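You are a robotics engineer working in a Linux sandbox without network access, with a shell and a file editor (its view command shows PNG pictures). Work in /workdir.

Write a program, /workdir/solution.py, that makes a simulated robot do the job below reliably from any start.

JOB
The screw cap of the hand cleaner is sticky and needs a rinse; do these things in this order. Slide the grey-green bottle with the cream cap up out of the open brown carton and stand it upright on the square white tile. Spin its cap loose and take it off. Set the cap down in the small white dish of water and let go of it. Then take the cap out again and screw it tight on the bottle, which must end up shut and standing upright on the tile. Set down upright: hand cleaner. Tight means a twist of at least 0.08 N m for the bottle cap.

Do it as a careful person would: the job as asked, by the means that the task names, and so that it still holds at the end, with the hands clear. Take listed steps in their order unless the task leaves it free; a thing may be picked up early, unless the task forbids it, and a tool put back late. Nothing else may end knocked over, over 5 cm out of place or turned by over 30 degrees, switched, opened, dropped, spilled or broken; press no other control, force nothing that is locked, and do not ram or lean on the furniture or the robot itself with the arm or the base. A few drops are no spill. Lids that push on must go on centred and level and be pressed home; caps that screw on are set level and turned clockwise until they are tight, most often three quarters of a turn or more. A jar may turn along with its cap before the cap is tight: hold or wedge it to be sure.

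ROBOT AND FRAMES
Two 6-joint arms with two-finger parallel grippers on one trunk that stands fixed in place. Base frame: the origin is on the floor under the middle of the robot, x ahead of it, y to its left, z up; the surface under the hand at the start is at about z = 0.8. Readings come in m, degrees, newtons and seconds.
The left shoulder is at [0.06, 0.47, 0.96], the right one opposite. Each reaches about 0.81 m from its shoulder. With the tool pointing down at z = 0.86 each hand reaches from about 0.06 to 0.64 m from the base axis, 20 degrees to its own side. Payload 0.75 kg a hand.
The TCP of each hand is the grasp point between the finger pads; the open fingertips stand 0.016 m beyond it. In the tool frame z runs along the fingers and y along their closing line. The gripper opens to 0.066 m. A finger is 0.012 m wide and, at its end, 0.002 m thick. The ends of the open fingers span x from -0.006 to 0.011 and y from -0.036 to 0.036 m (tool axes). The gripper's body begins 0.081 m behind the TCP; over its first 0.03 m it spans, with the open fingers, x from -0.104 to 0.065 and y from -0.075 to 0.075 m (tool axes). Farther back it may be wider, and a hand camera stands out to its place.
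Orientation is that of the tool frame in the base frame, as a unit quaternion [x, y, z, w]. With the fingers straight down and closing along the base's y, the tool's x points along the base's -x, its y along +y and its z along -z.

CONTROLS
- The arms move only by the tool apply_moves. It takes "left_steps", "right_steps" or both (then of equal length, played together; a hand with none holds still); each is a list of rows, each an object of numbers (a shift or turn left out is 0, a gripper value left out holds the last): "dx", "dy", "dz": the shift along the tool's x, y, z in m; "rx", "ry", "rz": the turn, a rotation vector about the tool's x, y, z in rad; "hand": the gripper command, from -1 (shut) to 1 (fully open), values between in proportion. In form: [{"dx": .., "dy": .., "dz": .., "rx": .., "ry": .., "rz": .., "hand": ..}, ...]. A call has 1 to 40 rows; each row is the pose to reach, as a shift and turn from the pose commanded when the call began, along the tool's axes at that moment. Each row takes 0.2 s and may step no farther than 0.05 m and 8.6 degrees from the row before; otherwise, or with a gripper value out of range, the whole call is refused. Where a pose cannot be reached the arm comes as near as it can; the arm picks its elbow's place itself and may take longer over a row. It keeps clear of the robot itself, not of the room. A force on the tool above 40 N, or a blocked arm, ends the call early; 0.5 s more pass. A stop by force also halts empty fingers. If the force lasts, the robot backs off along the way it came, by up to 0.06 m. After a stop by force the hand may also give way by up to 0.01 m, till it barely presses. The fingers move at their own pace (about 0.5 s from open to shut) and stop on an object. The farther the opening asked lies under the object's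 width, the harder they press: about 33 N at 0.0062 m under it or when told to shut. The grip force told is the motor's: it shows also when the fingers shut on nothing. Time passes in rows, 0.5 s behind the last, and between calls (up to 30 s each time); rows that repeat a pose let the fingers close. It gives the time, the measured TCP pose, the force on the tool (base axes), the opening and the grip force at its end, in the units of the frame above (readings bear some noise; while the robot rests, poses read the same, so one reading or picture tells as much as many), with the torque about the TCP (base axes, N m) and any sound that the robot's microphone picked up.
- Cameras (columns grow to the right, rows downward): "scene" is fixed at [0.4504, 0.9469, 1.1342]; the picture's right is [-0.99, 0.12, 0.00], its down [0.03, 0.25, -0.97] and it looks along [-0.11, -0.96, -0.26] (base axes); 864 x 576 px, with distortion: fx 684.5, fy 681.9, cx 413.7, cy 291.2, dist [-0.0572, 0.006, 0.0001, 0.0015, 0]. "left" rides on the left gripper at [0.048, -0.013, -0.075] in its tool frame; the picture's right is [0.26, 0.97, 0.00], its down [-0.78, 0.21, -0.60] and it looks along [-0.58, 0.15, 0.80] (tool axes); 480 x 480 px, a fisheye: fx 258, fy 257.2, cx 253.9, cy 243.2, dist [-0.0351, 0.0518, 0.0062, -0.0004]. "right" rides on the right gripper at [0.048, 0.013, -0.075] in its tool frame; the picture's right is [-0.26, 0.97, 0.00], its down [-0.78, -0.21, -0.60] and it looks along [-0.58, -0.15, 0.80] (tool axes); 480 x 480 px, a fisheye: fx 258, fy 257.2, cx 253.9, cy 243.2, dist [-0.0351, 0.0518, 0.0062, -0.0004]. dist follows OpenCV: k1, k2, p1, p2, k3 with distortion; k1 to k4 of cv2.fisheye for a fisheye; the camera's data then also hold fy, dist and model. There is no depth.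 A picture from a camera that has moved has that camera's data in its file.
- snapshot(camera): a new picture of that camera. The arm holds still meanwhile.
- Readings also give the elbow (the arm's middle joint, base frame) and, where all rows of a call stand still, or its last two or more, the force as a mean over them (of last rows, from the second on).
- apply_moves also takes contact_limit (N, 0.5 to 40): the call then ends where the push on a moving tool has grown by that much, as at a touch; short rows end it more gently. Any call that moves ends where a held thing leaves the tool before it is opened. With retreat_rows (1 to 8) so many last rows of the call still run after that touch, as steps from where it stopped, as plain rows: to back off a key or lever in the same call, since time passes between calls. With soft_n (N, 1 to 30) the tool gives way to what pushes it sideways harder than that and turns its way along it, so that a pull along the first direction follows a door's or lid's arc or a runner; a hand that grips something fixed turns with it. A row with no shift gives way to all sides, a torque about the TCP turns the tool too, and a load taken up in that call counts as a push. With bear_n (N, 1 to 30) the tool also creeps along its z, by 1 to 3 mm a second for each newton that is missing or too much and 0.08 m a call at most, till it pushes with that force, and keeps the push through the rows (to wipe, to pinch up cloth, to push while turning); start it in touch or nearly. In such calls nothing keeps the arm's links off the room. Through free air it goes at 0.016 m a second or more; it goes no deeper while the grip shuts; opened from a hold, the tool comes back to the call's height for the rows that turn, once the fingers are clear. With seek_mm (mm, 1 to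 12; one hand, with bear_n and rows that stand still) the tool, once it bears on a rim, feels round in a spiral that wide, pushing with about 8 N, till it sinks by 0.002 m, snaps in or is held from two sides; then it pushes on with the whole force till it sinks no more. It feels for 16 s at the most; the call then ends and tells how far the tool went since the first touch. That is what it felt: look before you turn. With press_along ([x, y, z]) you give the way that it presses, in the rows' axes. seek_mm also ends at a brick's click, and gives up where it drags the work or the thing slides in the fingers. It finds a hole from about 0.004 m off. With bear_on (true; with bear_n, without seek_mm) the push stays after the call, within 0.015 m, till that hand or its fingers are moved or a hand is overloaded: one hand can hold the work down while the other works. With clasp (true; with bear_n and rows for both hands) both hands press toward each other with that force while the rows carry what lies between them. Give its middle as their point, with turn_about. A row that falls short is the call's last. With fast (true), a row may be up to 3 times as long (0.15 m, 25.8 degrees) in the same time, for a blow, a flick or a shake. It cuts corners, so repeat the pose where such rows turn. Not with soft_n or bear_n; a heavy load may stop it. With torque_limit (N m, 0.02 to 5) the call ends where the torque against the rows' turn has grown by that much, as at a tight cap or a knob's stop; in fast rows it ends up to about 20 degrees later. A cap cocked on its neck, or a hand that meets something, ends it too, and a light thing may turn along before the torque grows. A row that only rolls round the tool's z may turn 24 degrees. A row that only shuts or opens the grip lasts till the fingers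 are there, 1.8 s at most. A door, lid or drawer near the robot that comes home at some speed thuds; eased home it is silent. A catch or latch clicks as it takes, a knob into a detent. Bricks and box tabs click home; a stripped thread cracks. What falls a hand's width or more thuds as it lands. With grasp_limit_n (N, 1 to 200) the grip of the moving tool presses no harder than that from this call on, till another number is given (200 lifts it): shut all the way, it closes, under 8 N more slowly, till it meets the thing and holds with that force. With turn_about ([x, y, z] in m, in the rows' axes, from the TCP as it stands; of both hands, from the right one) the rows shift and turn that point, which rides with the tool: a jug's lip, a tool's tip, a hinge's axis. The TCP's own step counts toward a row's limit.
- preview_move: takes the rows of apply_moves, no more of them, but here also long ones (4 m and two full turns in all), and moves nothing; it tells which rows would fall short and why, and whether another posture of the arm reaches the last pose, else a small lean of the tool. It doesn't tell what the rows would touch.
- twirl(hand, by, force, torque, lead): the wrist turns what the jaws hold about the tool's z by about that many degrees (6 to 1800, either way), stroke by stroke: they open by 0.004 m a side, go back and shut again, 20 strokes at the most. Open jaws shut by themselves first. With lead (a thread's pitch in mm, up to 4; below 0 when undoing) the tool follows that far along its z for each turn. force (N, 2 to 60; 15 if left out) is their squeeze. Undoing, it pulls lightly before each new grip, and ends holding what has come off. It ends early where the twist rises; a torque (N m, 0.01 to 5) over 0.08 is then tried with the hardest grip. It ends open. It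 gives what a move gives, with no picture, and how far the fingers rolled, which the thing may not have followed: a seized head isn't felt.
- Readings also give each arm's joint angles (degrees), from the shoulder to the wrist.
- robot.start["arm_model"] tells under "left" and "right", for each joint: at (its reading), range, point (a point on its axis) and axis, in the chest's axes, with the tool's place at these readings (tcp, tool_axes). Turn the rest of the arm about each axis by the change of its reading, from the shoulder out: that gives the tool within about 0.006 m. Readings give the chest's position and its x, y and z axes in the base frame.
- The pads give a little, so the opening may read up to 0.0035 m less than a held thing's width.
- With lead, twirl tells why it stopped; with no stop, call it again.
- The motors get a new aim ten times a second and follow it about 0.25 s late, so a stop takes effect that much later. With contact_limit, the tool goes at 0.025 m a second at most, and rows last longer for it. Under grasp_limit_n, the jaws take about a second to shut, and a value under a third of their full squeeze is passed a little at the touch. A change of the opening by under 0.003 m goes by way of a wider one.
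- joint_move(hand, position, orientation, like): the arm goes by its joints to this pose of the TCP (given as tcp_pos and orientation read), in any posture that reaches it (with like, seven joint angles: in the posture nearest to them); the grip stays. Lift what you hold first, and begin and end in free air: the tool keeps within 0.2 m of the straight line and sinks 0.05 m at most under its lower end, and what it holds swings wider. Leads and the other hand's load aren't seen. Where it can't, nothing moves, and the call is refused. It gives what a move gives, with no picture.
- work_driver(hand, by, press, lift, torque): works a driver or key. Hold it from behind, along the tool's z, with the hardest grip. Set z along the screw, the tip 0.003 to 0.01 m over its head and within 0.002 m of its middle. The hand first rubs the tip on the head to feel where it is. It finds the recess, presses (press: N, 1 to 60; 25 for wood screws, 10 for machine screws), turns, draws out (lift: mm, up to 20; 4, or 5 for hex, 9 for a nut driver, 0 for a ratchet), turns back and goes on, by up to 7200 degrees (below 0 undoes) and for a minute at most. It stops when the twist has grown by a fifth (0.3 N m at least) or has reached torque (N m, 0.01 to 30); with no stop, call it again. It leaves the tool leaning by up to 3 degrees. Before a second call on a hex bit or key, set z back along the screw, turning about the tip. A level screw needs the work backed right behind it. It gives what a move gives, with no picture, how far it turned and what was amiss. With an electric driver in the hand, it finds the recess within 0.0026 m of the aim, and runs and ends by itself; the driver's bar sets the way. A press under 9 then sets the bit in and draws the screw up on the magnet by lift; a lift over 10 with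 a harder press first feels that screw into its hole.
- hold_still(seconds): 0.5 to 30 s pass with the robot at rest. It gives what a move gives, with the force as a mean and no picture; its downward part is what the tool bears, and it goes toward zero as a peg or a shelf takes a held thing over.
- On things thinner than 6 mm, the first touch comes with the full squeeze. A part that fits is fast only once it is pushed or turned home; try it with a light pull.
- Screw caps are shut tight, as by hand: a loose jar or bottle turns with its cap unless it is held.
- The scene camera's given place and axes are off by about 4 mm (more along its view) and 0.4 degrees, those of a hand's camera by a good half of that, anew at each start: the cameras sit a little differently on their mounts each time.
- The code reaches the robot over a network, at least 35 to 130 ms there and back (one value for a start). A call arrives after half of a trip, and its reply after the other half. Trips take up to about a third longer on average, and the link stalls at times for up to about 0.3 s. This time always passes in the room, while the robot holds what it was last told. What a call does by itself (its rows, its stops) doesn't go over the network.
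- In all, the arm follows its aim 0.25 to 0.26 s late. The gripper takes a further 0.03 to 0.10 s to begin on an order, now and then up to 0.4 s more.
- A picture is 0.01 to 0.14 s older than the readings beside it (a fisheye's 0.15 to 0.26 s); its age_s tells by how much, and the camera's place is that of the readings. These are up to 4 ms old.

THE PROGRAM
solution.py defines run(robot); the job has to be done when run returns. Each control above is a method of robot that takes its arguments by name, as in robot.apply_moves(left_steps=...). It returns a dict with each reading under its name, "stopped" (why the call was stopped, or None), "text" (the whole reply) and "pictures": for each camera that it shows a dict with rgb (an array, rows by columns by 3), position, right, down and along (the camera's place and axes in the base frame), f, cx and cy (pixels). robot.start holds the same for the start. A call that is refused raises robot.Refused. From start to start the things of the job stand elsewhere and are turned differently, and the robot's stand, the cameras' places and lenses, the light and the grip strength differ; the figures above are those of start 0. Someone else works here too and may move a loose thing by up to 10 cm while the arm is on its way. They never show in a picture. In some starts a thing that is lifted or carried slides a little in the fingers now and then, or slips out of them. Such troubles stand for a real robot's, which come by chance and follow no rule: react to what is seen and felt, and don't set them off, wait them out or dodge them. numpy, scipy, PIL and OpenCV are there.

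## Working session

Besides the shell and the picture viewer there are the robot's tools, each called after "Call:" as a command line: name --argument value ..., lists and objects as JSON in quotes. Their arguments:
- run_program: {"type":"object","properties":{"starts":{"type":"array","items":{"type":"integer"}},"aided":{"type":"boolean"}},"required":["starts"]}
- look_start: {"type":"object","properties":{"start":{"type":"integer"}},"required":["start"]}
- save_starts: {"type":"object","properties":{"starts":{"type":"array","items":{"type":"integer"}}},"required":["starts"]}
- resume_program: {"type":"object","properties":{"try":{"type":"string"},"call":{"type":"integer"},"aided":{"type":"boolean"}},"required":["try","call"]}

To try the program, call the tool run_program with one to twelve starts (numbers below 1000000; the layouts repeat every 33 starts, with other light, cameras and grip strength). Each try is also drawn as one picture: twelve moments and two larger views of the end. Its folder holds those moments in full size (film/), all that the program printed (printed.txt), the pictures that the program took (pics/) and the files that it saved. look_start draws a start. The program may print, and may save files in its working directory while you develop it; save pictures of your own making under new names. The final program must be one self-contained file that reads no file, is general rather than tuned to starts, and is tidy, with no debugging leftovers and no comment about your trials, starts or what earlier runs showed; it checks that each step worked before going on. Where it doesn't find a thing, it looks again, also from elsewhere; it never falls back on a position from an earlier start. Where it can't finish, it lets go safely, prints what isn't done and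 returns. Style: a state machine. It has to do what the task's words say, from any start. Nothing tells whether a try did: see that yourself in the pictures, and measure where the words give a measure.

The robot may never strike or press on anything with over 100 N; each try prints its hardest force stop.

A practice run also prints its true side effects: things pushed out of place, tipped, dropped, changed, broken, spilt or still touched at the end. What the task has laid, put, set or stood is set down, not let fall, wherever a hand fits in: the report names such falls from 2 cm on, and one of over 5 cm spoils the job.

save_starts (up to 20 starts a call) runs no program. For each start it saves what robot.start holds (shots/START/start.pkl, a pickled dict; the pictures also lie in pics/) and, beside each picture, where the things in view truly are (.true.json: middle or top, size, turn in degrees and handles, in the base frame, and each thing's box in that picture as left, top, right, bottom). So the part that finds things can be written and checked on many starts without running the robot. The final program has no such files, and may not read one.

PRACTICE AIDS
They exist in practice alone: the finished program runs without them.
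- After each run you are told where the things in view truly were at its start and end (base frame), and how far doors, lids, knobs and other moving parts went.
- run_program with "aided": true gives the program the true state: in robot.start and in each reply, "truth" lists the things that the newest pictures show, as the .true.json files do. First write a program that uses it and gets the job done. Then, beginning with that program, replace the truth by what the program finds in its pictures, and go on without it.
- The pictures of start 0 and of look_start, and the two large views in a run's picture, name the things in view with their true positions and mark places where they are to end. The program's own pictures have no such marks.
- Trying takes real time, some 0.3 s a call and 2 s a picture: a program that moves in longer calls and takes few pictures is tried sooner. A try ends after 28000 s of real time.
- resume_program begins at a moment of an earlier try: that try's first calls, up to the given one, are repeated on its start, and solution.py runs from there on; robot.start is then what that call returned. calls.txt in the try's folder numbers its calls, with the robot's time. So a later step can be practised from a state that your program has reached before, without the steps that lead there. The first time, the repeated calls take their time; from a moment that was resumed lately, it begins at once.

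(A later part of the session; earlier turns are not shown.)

```bash
cd /workdir/dev && ls -la && cat build.sh && cat p0_head.py && cat p1_vision.py
```

```text
total 276
drwxr-xr-x 2 agent agent  4096 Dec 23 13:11 .
drwxr-xr-x 9 agent agent  4096 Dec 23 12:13 ..
-rw-r--r-- 1 agent agent  1003 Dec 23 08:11 a2.py
-rw-r--r-- 1 agent agent  1109 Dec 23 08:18 a3.py
-rw-r--r-- 1 agent agent   305 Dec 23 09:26 a4.py
-rw-r--r-- 1 agent agent  8730 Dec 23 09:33 arm.py
-rw-r--r-- 1 agent agent  2746 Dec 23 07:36 base.py
-rwxr-xr-x 1 agent agent   281 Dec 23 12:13 build.sh
-rw-r--r-- 1 agent agent   904 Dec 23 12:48 calls.py
-rw-r--r-- 1 agent agent   449 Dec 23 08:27 common.py
-rw-r--r-- 1 agent agent  1338 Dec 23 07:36 e1.py
-rw-r--r-- 1 agent agent  1755 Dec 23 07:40 e2.py
-rw-r--r-- 1 agent agent  1022 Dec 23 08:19 e3.py
-rw-r--r-- 1 agent agent  1914 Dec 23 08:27 e4.py
-rw-r--r-- 1 agent agent  1744 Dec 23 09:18 e5.py
-rw-r--r-- 1 agent agent  1211 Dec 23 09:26 e6.py
-rw-r--r-- 1 agent agent  5959 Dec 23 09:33 e7.py
-rw-r--r-- 1 agent agent  1485 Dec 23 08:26 feas.py
-rw-r--r-- 1 agent agent   951 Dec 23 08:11 kin.py
-rw-r--r-- 1 agent agent 16552 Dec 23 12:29 old_p3_job_v1.py
-rw-r--r-- 1 agent agent  1256 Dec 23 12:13 p0_head.py
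-rw-r--r-- 1 agent agent 14172 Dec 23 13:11 p1_vision.py
-rw-r--r-- 1 agent agent  7776 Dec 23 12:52 p2_arm.py
-rw-r--r-- 1 agent agent 20838 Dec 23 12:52 p3_job.py
-rw-r--r-- 1 agent agent  1963 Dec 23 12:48 p9_dev.py
-rw-r--r-- 1 agent agent  1865 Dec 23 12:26 rv.py
-rw-r--r-- 1 agent agent   583 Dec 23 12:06 shapes.py
-rw-r--r-- 1 agent agent  1589 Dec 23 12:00 t1.py
-rw-r--r-- 1 agent agent  1312 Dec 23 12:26 t10.py
-rw-r--r-- 1 agent agent  1860 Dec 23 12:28 t11.py
-rw-r--r-- 1 agent agent   837 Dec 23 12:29 t12.py
-rw-r--r-- 1 agent agent  1581 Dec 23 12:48 t13.py
-rw-r--r-- 1 agent agent   579 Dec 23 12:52 t14.py
-rw-r--r-- 1 agent agent  1573 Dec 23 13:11 t15.py
-rw-r--r-- 1 agent agent   432 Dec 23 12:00 t2.py
-rw-r--r-- 1 agent agent  1687 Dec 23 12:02 t3.py
-rw-r--r-- 1 agent agent   750 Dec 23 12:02 t4.py
-rw-r--r-- 1 agent agent  1620 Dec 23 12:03 t5.py
-rw-r--r-- 1 agent agent  1743 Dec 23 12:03 t6.py
-rw-r--r-- 1 agent agent  2030 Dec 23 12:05 t7.py
-rw-r--r-- 1 agent agent   693 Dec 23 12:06 t8.py
-rw-r--r-- 1 agent agent  1651 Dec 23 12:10 t9.py
-rw-r--r-- 1 agent agent  1875 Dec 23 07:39 util.py
-rw-r--r-- 1 agent agent   808 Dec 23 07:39 v1.py
-rw-r--r-- 1 agent agent   734 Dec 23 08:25 v2.py
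-rw-r--r-- 1 agent agent   333 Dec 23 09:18 v3.py
-rw-r--r-- 1 agent agent   289 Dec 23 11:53 v4.py
-rw-r--r-- 1 agent agent   321 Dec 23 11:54 v5.py
-rw-r--r-- 1 agent agent   436 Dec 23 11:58 v6.py
-rw-r--r-- 1 agent agent 10208 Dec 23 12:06 vision.py
-rw-r--r-- 1 agent agent  1681 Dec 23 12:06 vt.py
#!/bin/bash
cd /workdir/dev
if [ "$1" = final ]; then cat p0_head.py p1_vision.py p2_arm.py p3_job.py | grep -v '#dev$' > ../solution.py
else cat p0_head.py p1_vision.py p2_arm.py p9_dev.py p3_job.py > ../solution.py; fi
python -m py_compile ../solution.py && wc -l ../solution.py
"""Rinses the screw cap of the hand cleaner.

The left hand does the work, guided by its own camera: each thing is found by laying a model of its
outline on the picture's edges. The bottle is kept from turning by pressing it onto the tile while the
cap is twisted. The right hand only watches the tile.
"""
import cv2
import numpy as np
from scipy.spatial.transform import Rotation

UP = np.array([0.0, 0.0, 1.0])


def unit(vectors):
    return vectors / np.maximum(np.linalg.norm(vectors, axis=-1, keepdims=True), 1e-9)


def turn(vector):
    return Rotation.from_rotvec(vector).as_matrix()


def rotvec(matrix):
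    return Rotation.from_matrix(matrix).as_rotvec()


def spin(degrees, axis=UP):
    return turn(np.radians(degrees) * axis)


def wrap(degrees):
    return (degrees + 180) % 360 - 180


def angle_between(a, b):
    return np.degrees(np.arccos(np.clip(unit(a) @ unit(b), -1, 1)))


def align(a, b):
    """The smallest turn that takes direction a to direction b."""
    return spin(angle_between(a, b), unit(np.cross(a, b)))


def tool_axes(heading, lean):
    """Tool frame that closes level and points down, leaned toward the heading (degrees)."""
    return spin(heading) @ turn([0, -np.radians(lean), 0]) @ np.diag([-1.0, 1.0, -1.0])


OPPONENT = np.float32([[0.33, 2.0, 0.6], [0.33, -2.0, 0.6], [0.33, 0.0, -1.2]])
FINGER = np.array([[-0.002, -0.001, 0.017], [0.0105, -0.001, 0.017], [-0.002, 0.002, 0.017], [0.0105, 0.002, 0.017],
                   [-0.028, 0.005, -0.06], [0.03, 0.005, -0.06], [-0.028, 0.04, -0.06], [0.025, 0.04, -0.06]])


class Picture:
    """A camera picture with its lens, its edges and a mask of the pixels that nothing near hides."""

    def __init__(self, data, mount=np.zeros(3)):
        self.data = data
        self.axes = np.array([data["right"], data["down"], data["along"]])
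        self.eye = np.array(data["position"]) + mount @ self.axes
        self.rgb = cv2.GaussianBlur(np.float32(data["rgb"]), (0, 0), 0.7)
        self.colour = self.rgb @ OPPONENT
        self.free = np.ones(self.rgb.shape[:2], np.uint8)
        self.fields = {}

    def project(self, points):
        x, y, z = np.moveaxis((points - self.eye) @ self.axes.T, -1, 0)
        k = self.data["dist"]
        if self.data["model"] == "fisheye":
            radius = np.hypot(x, y)
            angle = np.arctan2(radius, z)
            gain = angle * np.polyval([*k[3::-1], 1], np.minimum(angle, 1.3) ** 2) / np.maximum(radius, 1e-9)
            u, v = x * gain, y * gain
        else:
            a, b = x / np.maximum(z, 0.01), y / np.maximum(z, 0.01)
            square = np.minimum(a * a + b * b, 1.5)
            gain = np.polyval([k[4], k[1], k[0], 1], square)
            u = a * gain + 2 * k[2] * a * b + k[3] * (square + 2 * a * a)
            v = b * gain + 2 * k[3] * a * b + k[2] * (square + 2 * b * b)
        return np.stack([u * self.data["f"] + self.data["cx"], v * self.data["fy"] + self.data["cy"]], -1)

    def ground(self, pixels, point, normal):
        """Where the rays of these pixels meet a plane; rays that miss it are left out."""
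        flat = (pixels - [self.data["cx"], self.data["cy"]]) / [self.data["f"], self.data["fy"]]
        angles = np.linspace(0, 1.3, 60)
        side = self.project(self.eye + np.c_[np.sin(angles), 0 * angles, np.cos(angles)] @ self.axes)
        angle = np.interp(np.linalg.norm(flat, axis=1), (side[:, 0] - self.data["cx"]) / self.data["f"], angles)
        rays = np.c_[unit(flat) * np.sin(angle)[:, None], np.cos(angle)] @ self.axes
        rays = rays[rays @ normal < -0.05]
        return self.eye + rays * ((point - self.eye) @ normal / (rays @ normal))[:, None]

    def hide(self, corners):
        """Masks the convex body with these corners."""
        share = np.linspace(0, 1, 6)[:, None, None, None]
        pixels = self.project(share * corners[:, None] + (1 - share) * corners).reshape(-1, 2)
        cv2.fillConvexPoly(self.free, cv2.convexHull(np.int32(np.round(pixels))), 0)
        self.fields = {}

    @staticmethod
    def sample(image, pixels):
        pixels = np.float32(pixels if pixels.ndim == 3 else pixels[None])
        return cv2.remap(image, pixels, None, cv2.INTER_LINEAR, borderValue=0)

    def tones(self):
        """Blueness and brightness of each pixel, relative to the table's."""
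        red, green, blue = np.moveaxis(self.rgb + 10, -1, 0)
        blueness = np.log(blue / red)
        table = (green > np.percentile(green, 60)) & (blueness < np.percentile(blueness[green > np.percentile(green, 60)], 70))
        return blueness - np.median(blueness[table]), green / np.median(green[table])

    def cabinet(self):
        """Pixels of the blue cabinet, with its worn grey edges."""
        blueness, brightness = self.tones()
        dark = (brightness < 0.7) & (self.free > 0)
        core = cv2.morphologyEx(np.uint8(dark & (blueness > 0.3)), cv2.MORPH_OPEN, np.ones((5, 5)))
        whole = (cv2.dilate(core, np.ones((25, 25))) > 0) & dark & (blueness > 0.08)
        return np.argwhere(cv2.dilate(np.uint8(whole), np.ones((3, 3)))[::3, ::3])[:, ::-1] * 3.0

    def field(self, blur):
        """Edge directions as doubled angles, of length near 1 on a clear edge."""
        if blur not in self.fields:
            smooth = cv2.GaussianBlur(self.colour, (0, 0), 0.8)
            gx, gy = cv2.Sobel(smooth, -1, 1, 0, scale=1 / 8), cv2.Sobel(smooth, -1, 0, 1, scale=1 / 8)
            xx, yy, xy = (gx * gx).sum(2), (gy * gy).sum(2), (gx * gy).sum(2)
            field = np.dstack([xx - yy, 2 * xy]) * (self.free / (xx + yy + 12))[..., None]
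            self.fields[blur] = cv2.GaussianBlur(np.float32(field), (0, 0), blur) if blur else np.float32(field)
        return self.fields[blur]

    def trace(self, points, tangents):
        """Pixels of outline points and the outline's normals there."""
        pixels = self.project(points)
        along = unit(self.project(points + 1e-4 * tangents) - pixels)
        return pixels, np.stack([-along[..., 1], along[..., 0]], -1)


class Lathe:
    """A turned shape, given as (radius, height, weight of the crease there) from the bottom up."""

    def __init__(self, profile, solid=True):
        self.profile, self.solid, self.least = np.array(profile, float), solid, 0.5

    def outline(self, eye):
        """Points, tangents and weights of the edges that show from the eye, all in the shape's frame."""
        r, z, crease = self.profile.T
        out, up, distance, bearing = np.diff(z), -np.diff(r), np.hypot(*eye[:2]), np.arctan2(eye[1], eye[0])
        level = out * r[1:] - up * (eye[2] - z[1:])
        edges = []
        for k in range(1, len(r) - 1):
            angles = np.linspace(0, 2 * np.pi, int(16 + 1100 * r[k]), endpoint=False)
            below, above = (out[j] * distance * np.cos(angles) > level[j] for j in (k - 1, k))
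            weights = np.where(below != above, 1.0, below * crease[k])
            edges += [(r[k], z[k], a, 0, 0, w) for a, w in zip(angles, weights) if w > 0]
        for k in np.flatnonzero(np.abs(level) < np.abs(out) * distance):
            grazing, side = np.arccos(level[k] / (out[k] * distance)), distance / np.hypot(distance, eye[2] - z[k])
            count = int(np.hypot(side * out[k], up[k]) / 0.003)
            edges += [(r[k] - f * up[k], z[k] + f * out[k], a, -up[k], out[k], 1)
                      for f in (np.arange(count) + 0.5) / max(count, 1) for a in (grazing, -grazing)]
        radius, height, angle, flare, rise, weights = np.array(edges).T
        cos, sin, level = np.cos(angle + bearing), np.sin(angle + bearing), rise == 0
        points = np.c_[radius * cos, radius * sin, height]
        tangents = unit(np.c_[flare * cos - level * sin, flare * sin + level * cos, rise])
        if self.solid:
            rays = points + unit(eye - points) * np.arange(0.002, 0.12, 0.002)[:, None, None]
            weights *= (np.hypot(rays[..., 0], rays[..., 1]) > np.interp(rays[..., 2], z, r) - 0.0003).all(0)
        return points[weights > 0], tangents[weights > 0], weights[weights > 0]


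class Wire:
    """A shape of straight edges, each given by its two ends."""

    def __init__(self, segments, spacing):
        rows = [(a + f * (b - a), unit(b - a)) for a, b in np.array(segments, float)
                for f in np.linspace(0.08, 0.92, max(2, int(np.linalg.norm(b - a) / spacing)))]
        (self.points, self.tangents), self.least = np.array(rows).transpose(1, 0, 2), 0.8

    def outline(self, eye):
        return self.points, self.tangents, np.ones(len(self.points))


def agreement(picture, shape, pos, rot, changes, blur):
    """How well the outline lies on edges, for each change (shift, turn) of the pose."""
    points, tangents, weights = shape.outline((picture.eye - pos) @ rot)
    turns = (turn(changes[:, 3:]) @ rot).transpose(0, 2, 1)
    pixels, normals = picture.trace(points @ turns + (pos + changes[:, :3])[:, None], tangents @ turns)
    field, (nx, ny) = picture.sample(picture.field(blur), pixels), np.moveaxis(normals, -1, 0)
    shown = picture.sample(picture.free, pixels) @ weights
    return (field[..., 0] * (nx * nx - ny * ny) + field[..., 1] * 2 * nx * ny) @ weights / np.maximum(shown, shape.least * weights.sum())


def refine(picture, shape, pos, rot, prior, spread, spans=(6, 4, 3, 2, 2, 2)):
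    """Draws the outline onto the nearest edges; the prior pose holds it within about the spread."""
    for span in spans:
        points, tangents, weights = shape.outline((picture.eye - pos) @ rot)
        arms = points @ rot.T
        pixels, normals = picture.trace(arms + pos, tangents @ rot.T)
        steps = np.arange(-span - 1, span + 1.1, 0.5)
        across = pixels[:, None] + steps[:, None] * normals[:, None]
        sideways = normals[:, None, ::-1] * [-1, 1]
        colours = sum(picture.sample(picture.colour, across + k * sideways) for k in (-1.5, 0, 1.5)) / 3
        strength = np.linalg.norm(colours[:, 2:] - colours[:, :-2], axis=2)
        left, mid, right = strength[:, :-2], strength[:, 1:-1], strength[:, 2:]
        peaks = np.sqrt(mid) * (mid >= left) * (mid >= right) * picture.sample(picture.free, across)[:, 2:-2]
        pick = np.arange(len(peaks)), (peaks * np.exp(-0.5 * (steps[2:-2] / (0.7 * span)) ** 2)).argmax(1)
        misses = steps[2:-2][pick[1]] + 0.25 * (right - left)[pick] / np.maximum((2 * mid - left - right)[pick], 1e-6)
        weights = weights * peaks[pick] ** 4 / (peaks[pick] ** 4 + 25)
        slopes = np.stack([((picture.project(arms + pos + 1e-4 * e) - pixels) * normals).sum(1) / 1e-4 for e in np.eye(3)], 1)
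        slopes, misses = np.c_[slopes, np.cross(arms, slopes)], np.where(weights > 0, misses, 0)
        drift, change = np.r_[pos - prior[0], rotvec(rot @ prior[1].T)], np.zeros(6)
        for _ in range(4):
            trust = 0.5 * weights / (1 + ((misses - slopes @ change) / (0.3 * span)) ** 2)
            change = np.linalg.solve(slopes.T * trust @ slopes + np.diag(spread ** -2.0), slopes.T * trust @ misses - drift / spread ** 2)
        pos, rot = pos + change[:3], turn(change[3:]) @ rot
    return pos, rot


def locate(picture, shape, pos, rot, shift, tilt, twist=0.1, draws=2500):
    """Best pose of the shape within about this shift (m) and tilt (degrees) of the guess, and its score."""
    spread, random = np.r_[np.ones(3) * shift, np.radians([tilt, tilt, twist])], np.random.default_rng(0)
    changes = random.normal(size=(draws, 6)) * spread
    for blur, jitter in ((3.5, 0.25), (2.0, 0.1), (1.0, 0)):
        scores = agreement(picture, shape, pos, rot, changes, blur)
        best = changes[np.argsort(-scores)[:24]]
        changes = np.vstack([best, np.repeat(best, draws // 60, 0) + random.normal(size=(draws // 60 * 24, 6)) * spread * jitter])
    poses = [refine(picture, shape, pos + c[:3], turn(c[3:]) @ rot, (pos, rot), spread) for c in best[:12:3]]
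    scores = [agreement(picture, shape, *pose, np.zeros((1, 6)), 0)[0] for pose in poses]
    return *poses[int(np.argmax(scores))], max(scores)


def search(picture, shape, low, high):
    """The best upright pose of the shape between two corners above the table, and its score."""
    random, hits, twist = np.random.default_rng(0), [], 45.0 * (shape is TILE)
    blueness, brightness = picture.tones()
    fitting = np.uint8((blueness > 0.06) & (brightness > 0.7) if shape in (TILE, DISH) else brightness < 0.85) * picture.free
    probes = INSIDES.get(shape, INSIDES[BOTTLE])

    def likeness(places, turns):
        pixels = picture.project(probes @ turns.transpose(0, 2, 1) + places[:, None])
        return picture.sample(fitting, pixels).mean(1) / np.maximum(picture.sample(picture.free, pixels).mean(1), 0.5)

    def best(pos, rot, changes, blur, count):
        changes = changes[likeness(pos + changes[:, :3], turn(changes[:, 3:]) @ rot) > 0.65]
        scores = agreement(picture, shape, pos, rot, changes, blur) if len(changes) else []
        return [(scores[k], pos + changes[k, :3], turn(changes[k, 3:]) @ rot) for k in np.argsort(scores)[-count:]]

    for cell in np.stack(np.meshgrid(*(np.arange(a + 0.03, b + 0.03, 0.06) for a, b in zip(low[:2], high[:2])), low[2]), -1).reshape(-1, 3):
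        hits += best(cell, np.eye(3), random.uniform(-1, 1, (2500, 6)) * [0.032, 0.032, 0.02, 0.04, 0.04, np.radians(twist)], 1.5, 6)
    for count, size, blur in ((40, 0.004, 1.0), (12, 0.002, 0.6)):
        hits = [hit for _, pos, rot in sorted(hits, key=lambda hit: -hit[0])[:count]
                for hit in best(pos, rot, random.normal(size=(250, 6)) * size * np.array([1, 1, 1, 6, 6, twist / 3]), blur, 1)]
    fits = [locate(picture, shape, pos, rot, 0.006, 2, 0.1 + twist / 15, 600) for _, pos, rot in sorted(hits, key=lambda hit: -hit[0])[:4]]
    return max((fit for fit in fits if likeness(fit[0][None], fit[1][None]) > 0.7), key=lambda fit: fit[2], default=(None, None, 0))


BODY_PROFILE = [(0.031, -0.062, 0), (0.031, -0.0343, 0), (0.0252, -0.0171, 0.7), (0.0098, -0.0081, 0)]
CAP_PROFILE = [(0.0098, -0.0076, 0), (0.0126, -0.0076, 0), (0.0126, 0.0053, 0.4), (0.0112, 0.0075, 0.5), (0, 0.0075, 0)]
BOTTLE = Lathe(BODY_PROFILE + CAP_PROFILE)
BODY = Lathe(BODY_PROFILE + [(0, -0.0081, 0)])
WHOLE_BODY = Lathe([(0, -0.132, 0), (0.029, -0.132, 0), (0.031, -0.13, 0)] + BODY_PROFILE[1:] + [(0, -0.0081, 0)])
CAP = Lathe(CAP_PROFILE)
CAP_TOP = Lathe([(0.0126, -0.002, 0), (0.0126, 0.001, 0)] + CAP_PROFILE[2:])
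DISH = Lathe([(0, 0, 0), (0.02, 0, 0), (0.0295, 0.007, 0), (0.0357, 0.027, 1), (0.0345, 0.027, 0), (0.029, 0.0123, 0.8),
              (0, 0.0123, 0)], solid=False)
SQUARE = 0.075 * np.array([[1, 1, 0], [-1, 1, 0], [-1, -1, 0], [1, -1, 0]])
TILE = Wire(np.stack([SQUARE, np.roll(SQUARE, 1, 0)], 1), 0.007)
INSIDES = {TILE: np.vstack([0.8 * SQUARE, 0.4 * (SQUARE + np.roll(SQUARE, 1, 0)), 0.4 * SQUARE]),
           DISH: 0.16 * SQUARE + [0, 0, 0.018],
           BOTTLE: np.vstack([0.22 * SQUARE - [0, 0, 0.025], 0.25 * SQUARE - [0, 0, 0.045]])}
FINGER_EDGES = np.array([[(-0.001, 0, 0.016), (-0.0132, 0.003, -0.02)], [(-0.001, 0, 0.016), (0.0092, 0, 0.016)],
                         [(0.0092, 0.0002, 0.016), (0.0137, 0.0116, -0.008)]])
CAP_HULL = np.array([(0.0145 * np.cos(a), 0.0145 * np.sin(a), z) for a in np.arange(12) * np.pi / 6 for z in (-0.009, 0.009)])

BOTTLE_HULL = np.array([(r * np.cos(a), r * np.sin(a), z) for a in np.arange(12) * np.pi / 6
                        for r, z in ((0.035, -0.135), (0.035, -0.025), (0.015, 0.009))])
```

```bash
cd /workdir/dev && cat p2_arm.py && cat p9_dev.py
```

```text
JOINTS = [0, 1, 3, 4, 5, 6]
STIFFNESS = np.array([4.0, 3.6, 4.0, 1.0, 1.0, 1.0])
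ROW_KEYS = ("dx", "dy", "dz", "rx", "ry", "rz")
WRIST_TO_TCP, REACH, LOADED_REACH = 0.2, 0.57, 0.555


class Trouble(Exception):
    """A step did not work out."""


def require(condition, complaint):
    if not condition:
        raise Trouble(complaint)


class Link:
    """The robot, with its latest readings."""

    def __init__(self, robot):
        self.robot, self.reading = robot, robot.start

    def call(self, name, **args):
        self.reading = getattr(self.robot, name)(**args)
        DEV.call(name, self.reading)  #dev
        return self.reading

    def snapshot(self, camera):
        reply = self.robot.snapshot(camera=camera)
        DEV.snap(camera, reply)  #dev
        return reply["pictures"][camera]


class Arm:
    def __init__(self, link, side):
        self.link, self.side = link, side
        start = link.robot.start
        model, chest, axes = start["arm_model"][side], np.array(start["chest position"]), np.array(start["chest axes"])
        self.zero = np.array(model["at"])[JOINTS]
        self.points = np.array(model["point"])[JOINTS] @ axes + chest
        self.axes = np.array(model["axis"])[JOINTS] @ axes
        self.axes /= np.linalg.norm(self.axes, axis=1)[:, None]
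        self.home = np.array(model["tcp"]) @ axes + chest, turn(rotvec((np.array(model["tool_axes"]) @ axes).T))
        self.shoulder = self.points[1]
        self.lag, self.aim = np.zeros(6), None

    def read(self, name): return self.link.reading[f"{self.side}_{name}"]
    @property
    def pos(self): return np.array(self.read("tcp_pos"))
    @property
    def rot(self): return Rotation.from_quat(self.read("orientation")).as_matrix()
    @property
    def joints(self): return self.inverse(self.pos, self.rot, np.array(self.read("joint angles"))[JOINTS])
    def azimuth(self, p): return np.degrees(np.arctan2(p[1] - self.shoulder[1], p[0] - self.shoulder[0]))
    def frame(self, p, lean): return tool_axes(self.azimuth(p), lean)
    def stretch(self, p, R): return np.linalg.norm(p - WRIST_TO_TCP * R[:, 2] - self.shoulder)
    def heading(self, R): return np.degrees(np.arctan2(-R[0, 1], R[1, 1]))

    def dead_band(self, p, R):
        wrist = p - WRIST_TO_TCP * R[:, 2] - self.shoulder
        return np.array([0.14, 0.35 + 1.8 * np.hypot(*wrist[:2]), 0.24, 0.0, 0.18, 0.0])

    def forward(self, q):
        R, t, axes, points = np.eye(3), np.zeros(3), [], []
        for axis, point, step in zip(self.axes, self.points, turn(self.axes * np.radians(q - self.zero)[:, None])):
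            axes.append(R @ axis)
            points.append(R @ point + t)
            t, R = t + R @ (point - step @ point), R @ step
        p = R @ self.home[0] + t
        return p, R @ self.home[1], np.vstack([np.cross(axes, p - np.array(points)).T, WRIST_TO_TCP * np.array(axes).T])

    def inverse(self, p, R, q):
        for _ in range(5):
            p0, R0, J = self.forward(q)
            q = q + np.degrees(np.linalg.solve(J.T @ J + 1e-4 * np.eye(6), J.T @ np.r_[p - p0, WRIST_TO_TCP * rotvec(R @ R0.T)]))
        return q

    def row(self, base, p, R, q, lead):
        """The row that asks for a pose with the joints led by some degrees, and the pose thus commanded."""
        plain_p, plain_R, _ = self.forward(q)
        lead_p, lead_R, _ = self.forward(q + lead)
        aim = p + lead_p - plain_p, lead_R @ plain_R.T @ R
        step = np.r_[base[1].T @ (aim[0] - base[0]), rotvec(base[1].T @ aim[1])]
        return dict(zip(ROW_KEYS, map(float, step))), aim

    def move(self, p, R, step=0.02, swing=6.0, grip=None, **options):
        """A straight move. Each joint is led by its dead band, which is taken up before the tool sets off."""
        p0, R0, q = self.pos, self.rot, self.joints
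        shift, swung = np.asarray(p) - p0, rotvec(R @ R0.T)
        count = int(np.clip(np.ceil(max(np.linalg.norm(shift) / step, np.degrees(np.linalg.norm(swung)) / swing)), 2, 36))
        base, lag, rows = self.forward(q + self.lag)[:2], self.lag.copy(), []
        for k in range(1, count + 1):
            way_p, way_R = p0 + shift * k / count, turn(swung * k / count) @ R0
            before, q = q, self.inverse(way_p, way_R, q)
            way, band = np.sign(q - before), self.dead_band(way_p, way_R)
            slack = way * np.maximum(band - way * lag, 0) * np.clip(np.abs(q - before) * count / 0.06 - 0.5, 0, 1)
            if k == 1 and np.abs(slack).max() > 0.5:
                rows += [self.row(base, p0, R0, before, lag + share * slack)[0] for share in (0.5, 1)]
                lag += slack
            else:
                lag += np.clip(slack, -1.4, 1.4)
            rows.append(self.row(base, way_p, way_R, q, lag)[0])
        rows = [row if grip is None else {**row, "hand": float(grip)} for row in rows + rows[-1:] * 2]
        reply = self.link.call("apply_moves", **{f"{self.side}_steps": rows}, **options)
        self.lag = np.clip(q + lag - self.joints, -band, band) * (reply["stopped"] is None)
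        require(not reply["stopped"], "the arm was stopped")

    def travel(self, p, R, **options):
        """A long move; the turn is split so that the wrist rolls the way its range allows."""
        p0, R0 = self.pos, self.rot
        h0, h1 = self.heading(R0), self.heading(R)
        total = wrap(h1 - self.azimuth(p)) + self.azimuth(p) - wrap(h0 - self.azimuth(p0)) - self.azimuth(p0)
        tilt = rotvec(spin(-h1) @ R @ R0.T @ spin(h0))
        legs = int(abs(total) // 100) + 1
        for f in np.arange(1, legs + 1) / legs:
            self.move(p0 + f * (p - p0), spin(h0 + f * total) @ turn(f * tilt) @ spin(-h0) @ R0, **options)

    def trim(self, p, R, **options):
        """A small correction that leaves out the sticky shoulder where a slight tilt can stand in for it."""
        J = self.forward(self.joints)[2]
        weight = np.array([1, 1, 1, 0.05, 0.05, 1])
        A = weight[:, None] * J * [1, 0, 1, 1, 1, 1]
        change = J @ np.linalg.solve(A.T @ A + 1e-6 * np.eye(6), A.T @ (weight * np.r_[p - self.pos, WRIST_TO_TCP * rotvec(R @ self.rot.T)]))
        near = turn(change[3:] / WRIST_TO_TCP) @ self.rot
        if np.degrees(np.linalg.norm(rotvec(near @ R.T))) < 1.0 and np.linalg.norm(self.pos + change[:3] - p) < 0.001:
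            p, R = self.pos + change[:3], near
        self.move(p, R, **options)

    def settle(self, p, R, tol=0.001, tries=4, **options):
        for k in range(tries):
            error = (self.pos - p) * [1, 1, 0.6]
            off = np.degrees(np.linalg.norm(rotvec(self.rot @ R.T)))
            if np.linalg.norm(error) < tol and off < 1.3:
                break
            go = self.trim if np.linalg.norm(error) < 0.006 and off < 3 else self.move
            go(p, R, **options)

    def anchor(self):
        """Begins a run of open-loop rows from where the tool rests in free air."""
        self.aim = self.forward(self.joints + self.lag)[:2]

    def play(self, poses, **options):
        """Open-loop rows through (position, frame, share of the push, push in N, grip)."""
        rows, q, base = [], self.joints, self.aim
        for p, R, share, push, grip in poses:
            q = self.inverse(p, R, q)
            lever = -self.forward(q)[2][2]
            pressing = self.dead_band(p, R) * np.clip(lever / 0.1, -1, 1) + push * lever / STIFFNESS
            row, self.aim = self.row(base, p, R, q, self.lag + share * (pressing - self.lag) * [0, 1, 1, 1, 1, 0])
            rows.append({**row, "hand": float(grip)})
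        return self.link.call("apply_moves", **{f"{self.side}_steps": rows}, **options)

    def grip(self, value, rows=3, **options):
        return self.link.call("apply_moves", **{f"{self.side}_steps": [{"hand": float(value)}] * rows}, **options)

import pickle, time, traceback; np.set_printoptions(suppress=True, linewidth=200)
class Dev:
    def __init__(self): self.out = open('out.txt', 'w'); self.log = []; self.n = 0; self.T = {}; self.job = None; self.fits = []; self.r = None
    def say(self, *a): print(f'[{self.n}]', *[np.round(x, 1) if isinstance(x, np.ndarray) else round(x, 2) if isinstance(x, float) else x for x in a], file=self.out, flush=True)
    def truth(self, r):
        for t in r.get('truth', []):
            k = {'hand cleaner bottle': 'bottle', 'bottle cap': 'cap', 'baking tile': 'tile', 'mixing dish': 'dish', 'open carton': 'carton'}.get(t['name'])
            if k and 'centre' in t:
                if k in ('tile', 'dish', 'carton') and k in self.T and np.linalg.norm(np.subtract(t['centre'], self.T[k]['centre'])) > 0.003: self.say('  !!MOVED', k, self.T[k]['centre'], t['centre'])
                self.T[k] = t
    def call(self, name, r):
        self.n += 1; self.r = r; self.log.append((self.n, name, {k: v for k, v in r.items() if k not in ('pictures', 'truth')}))
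        x = ' | '.join(t for t in r['text'].split('\n') if 'joints allow' not in t and not t.startswith(('left_', 'right_', 'chest', 'time', 'stops so far')))
        if x.strip(): self.say('  !!', x[:260])
    def snap(self, cam, r):
        self.n += 1; self.truth(r); self.log.append((self.n, 'snap ' + cam, dict(truth=dict(self.T))))
    def state(self):
        f = lambda t: f"{np.round(np.array(t['centre']) * 1000).astype(int)} y{t['yaw']:.0f} t{t['tilt']}"
        return ' '.join(k[0].upper() + f(self.T[k]) for k in ('bottle', 'cap') if k in self.T)
    def fit(self, picture, shape, pos, rot, score):
        name = next((k for k, v in globals().items() if v is shape), None)
        self.fits.append((self.n, name, picture.eye, picture.axes, np.packbits(picture.free), pos, rot, score))
    def save(self): pickle.dump((self.log, self.fits), open('log.pkl', 'wb'))
DEV = Dev(); say = DEV.say
```

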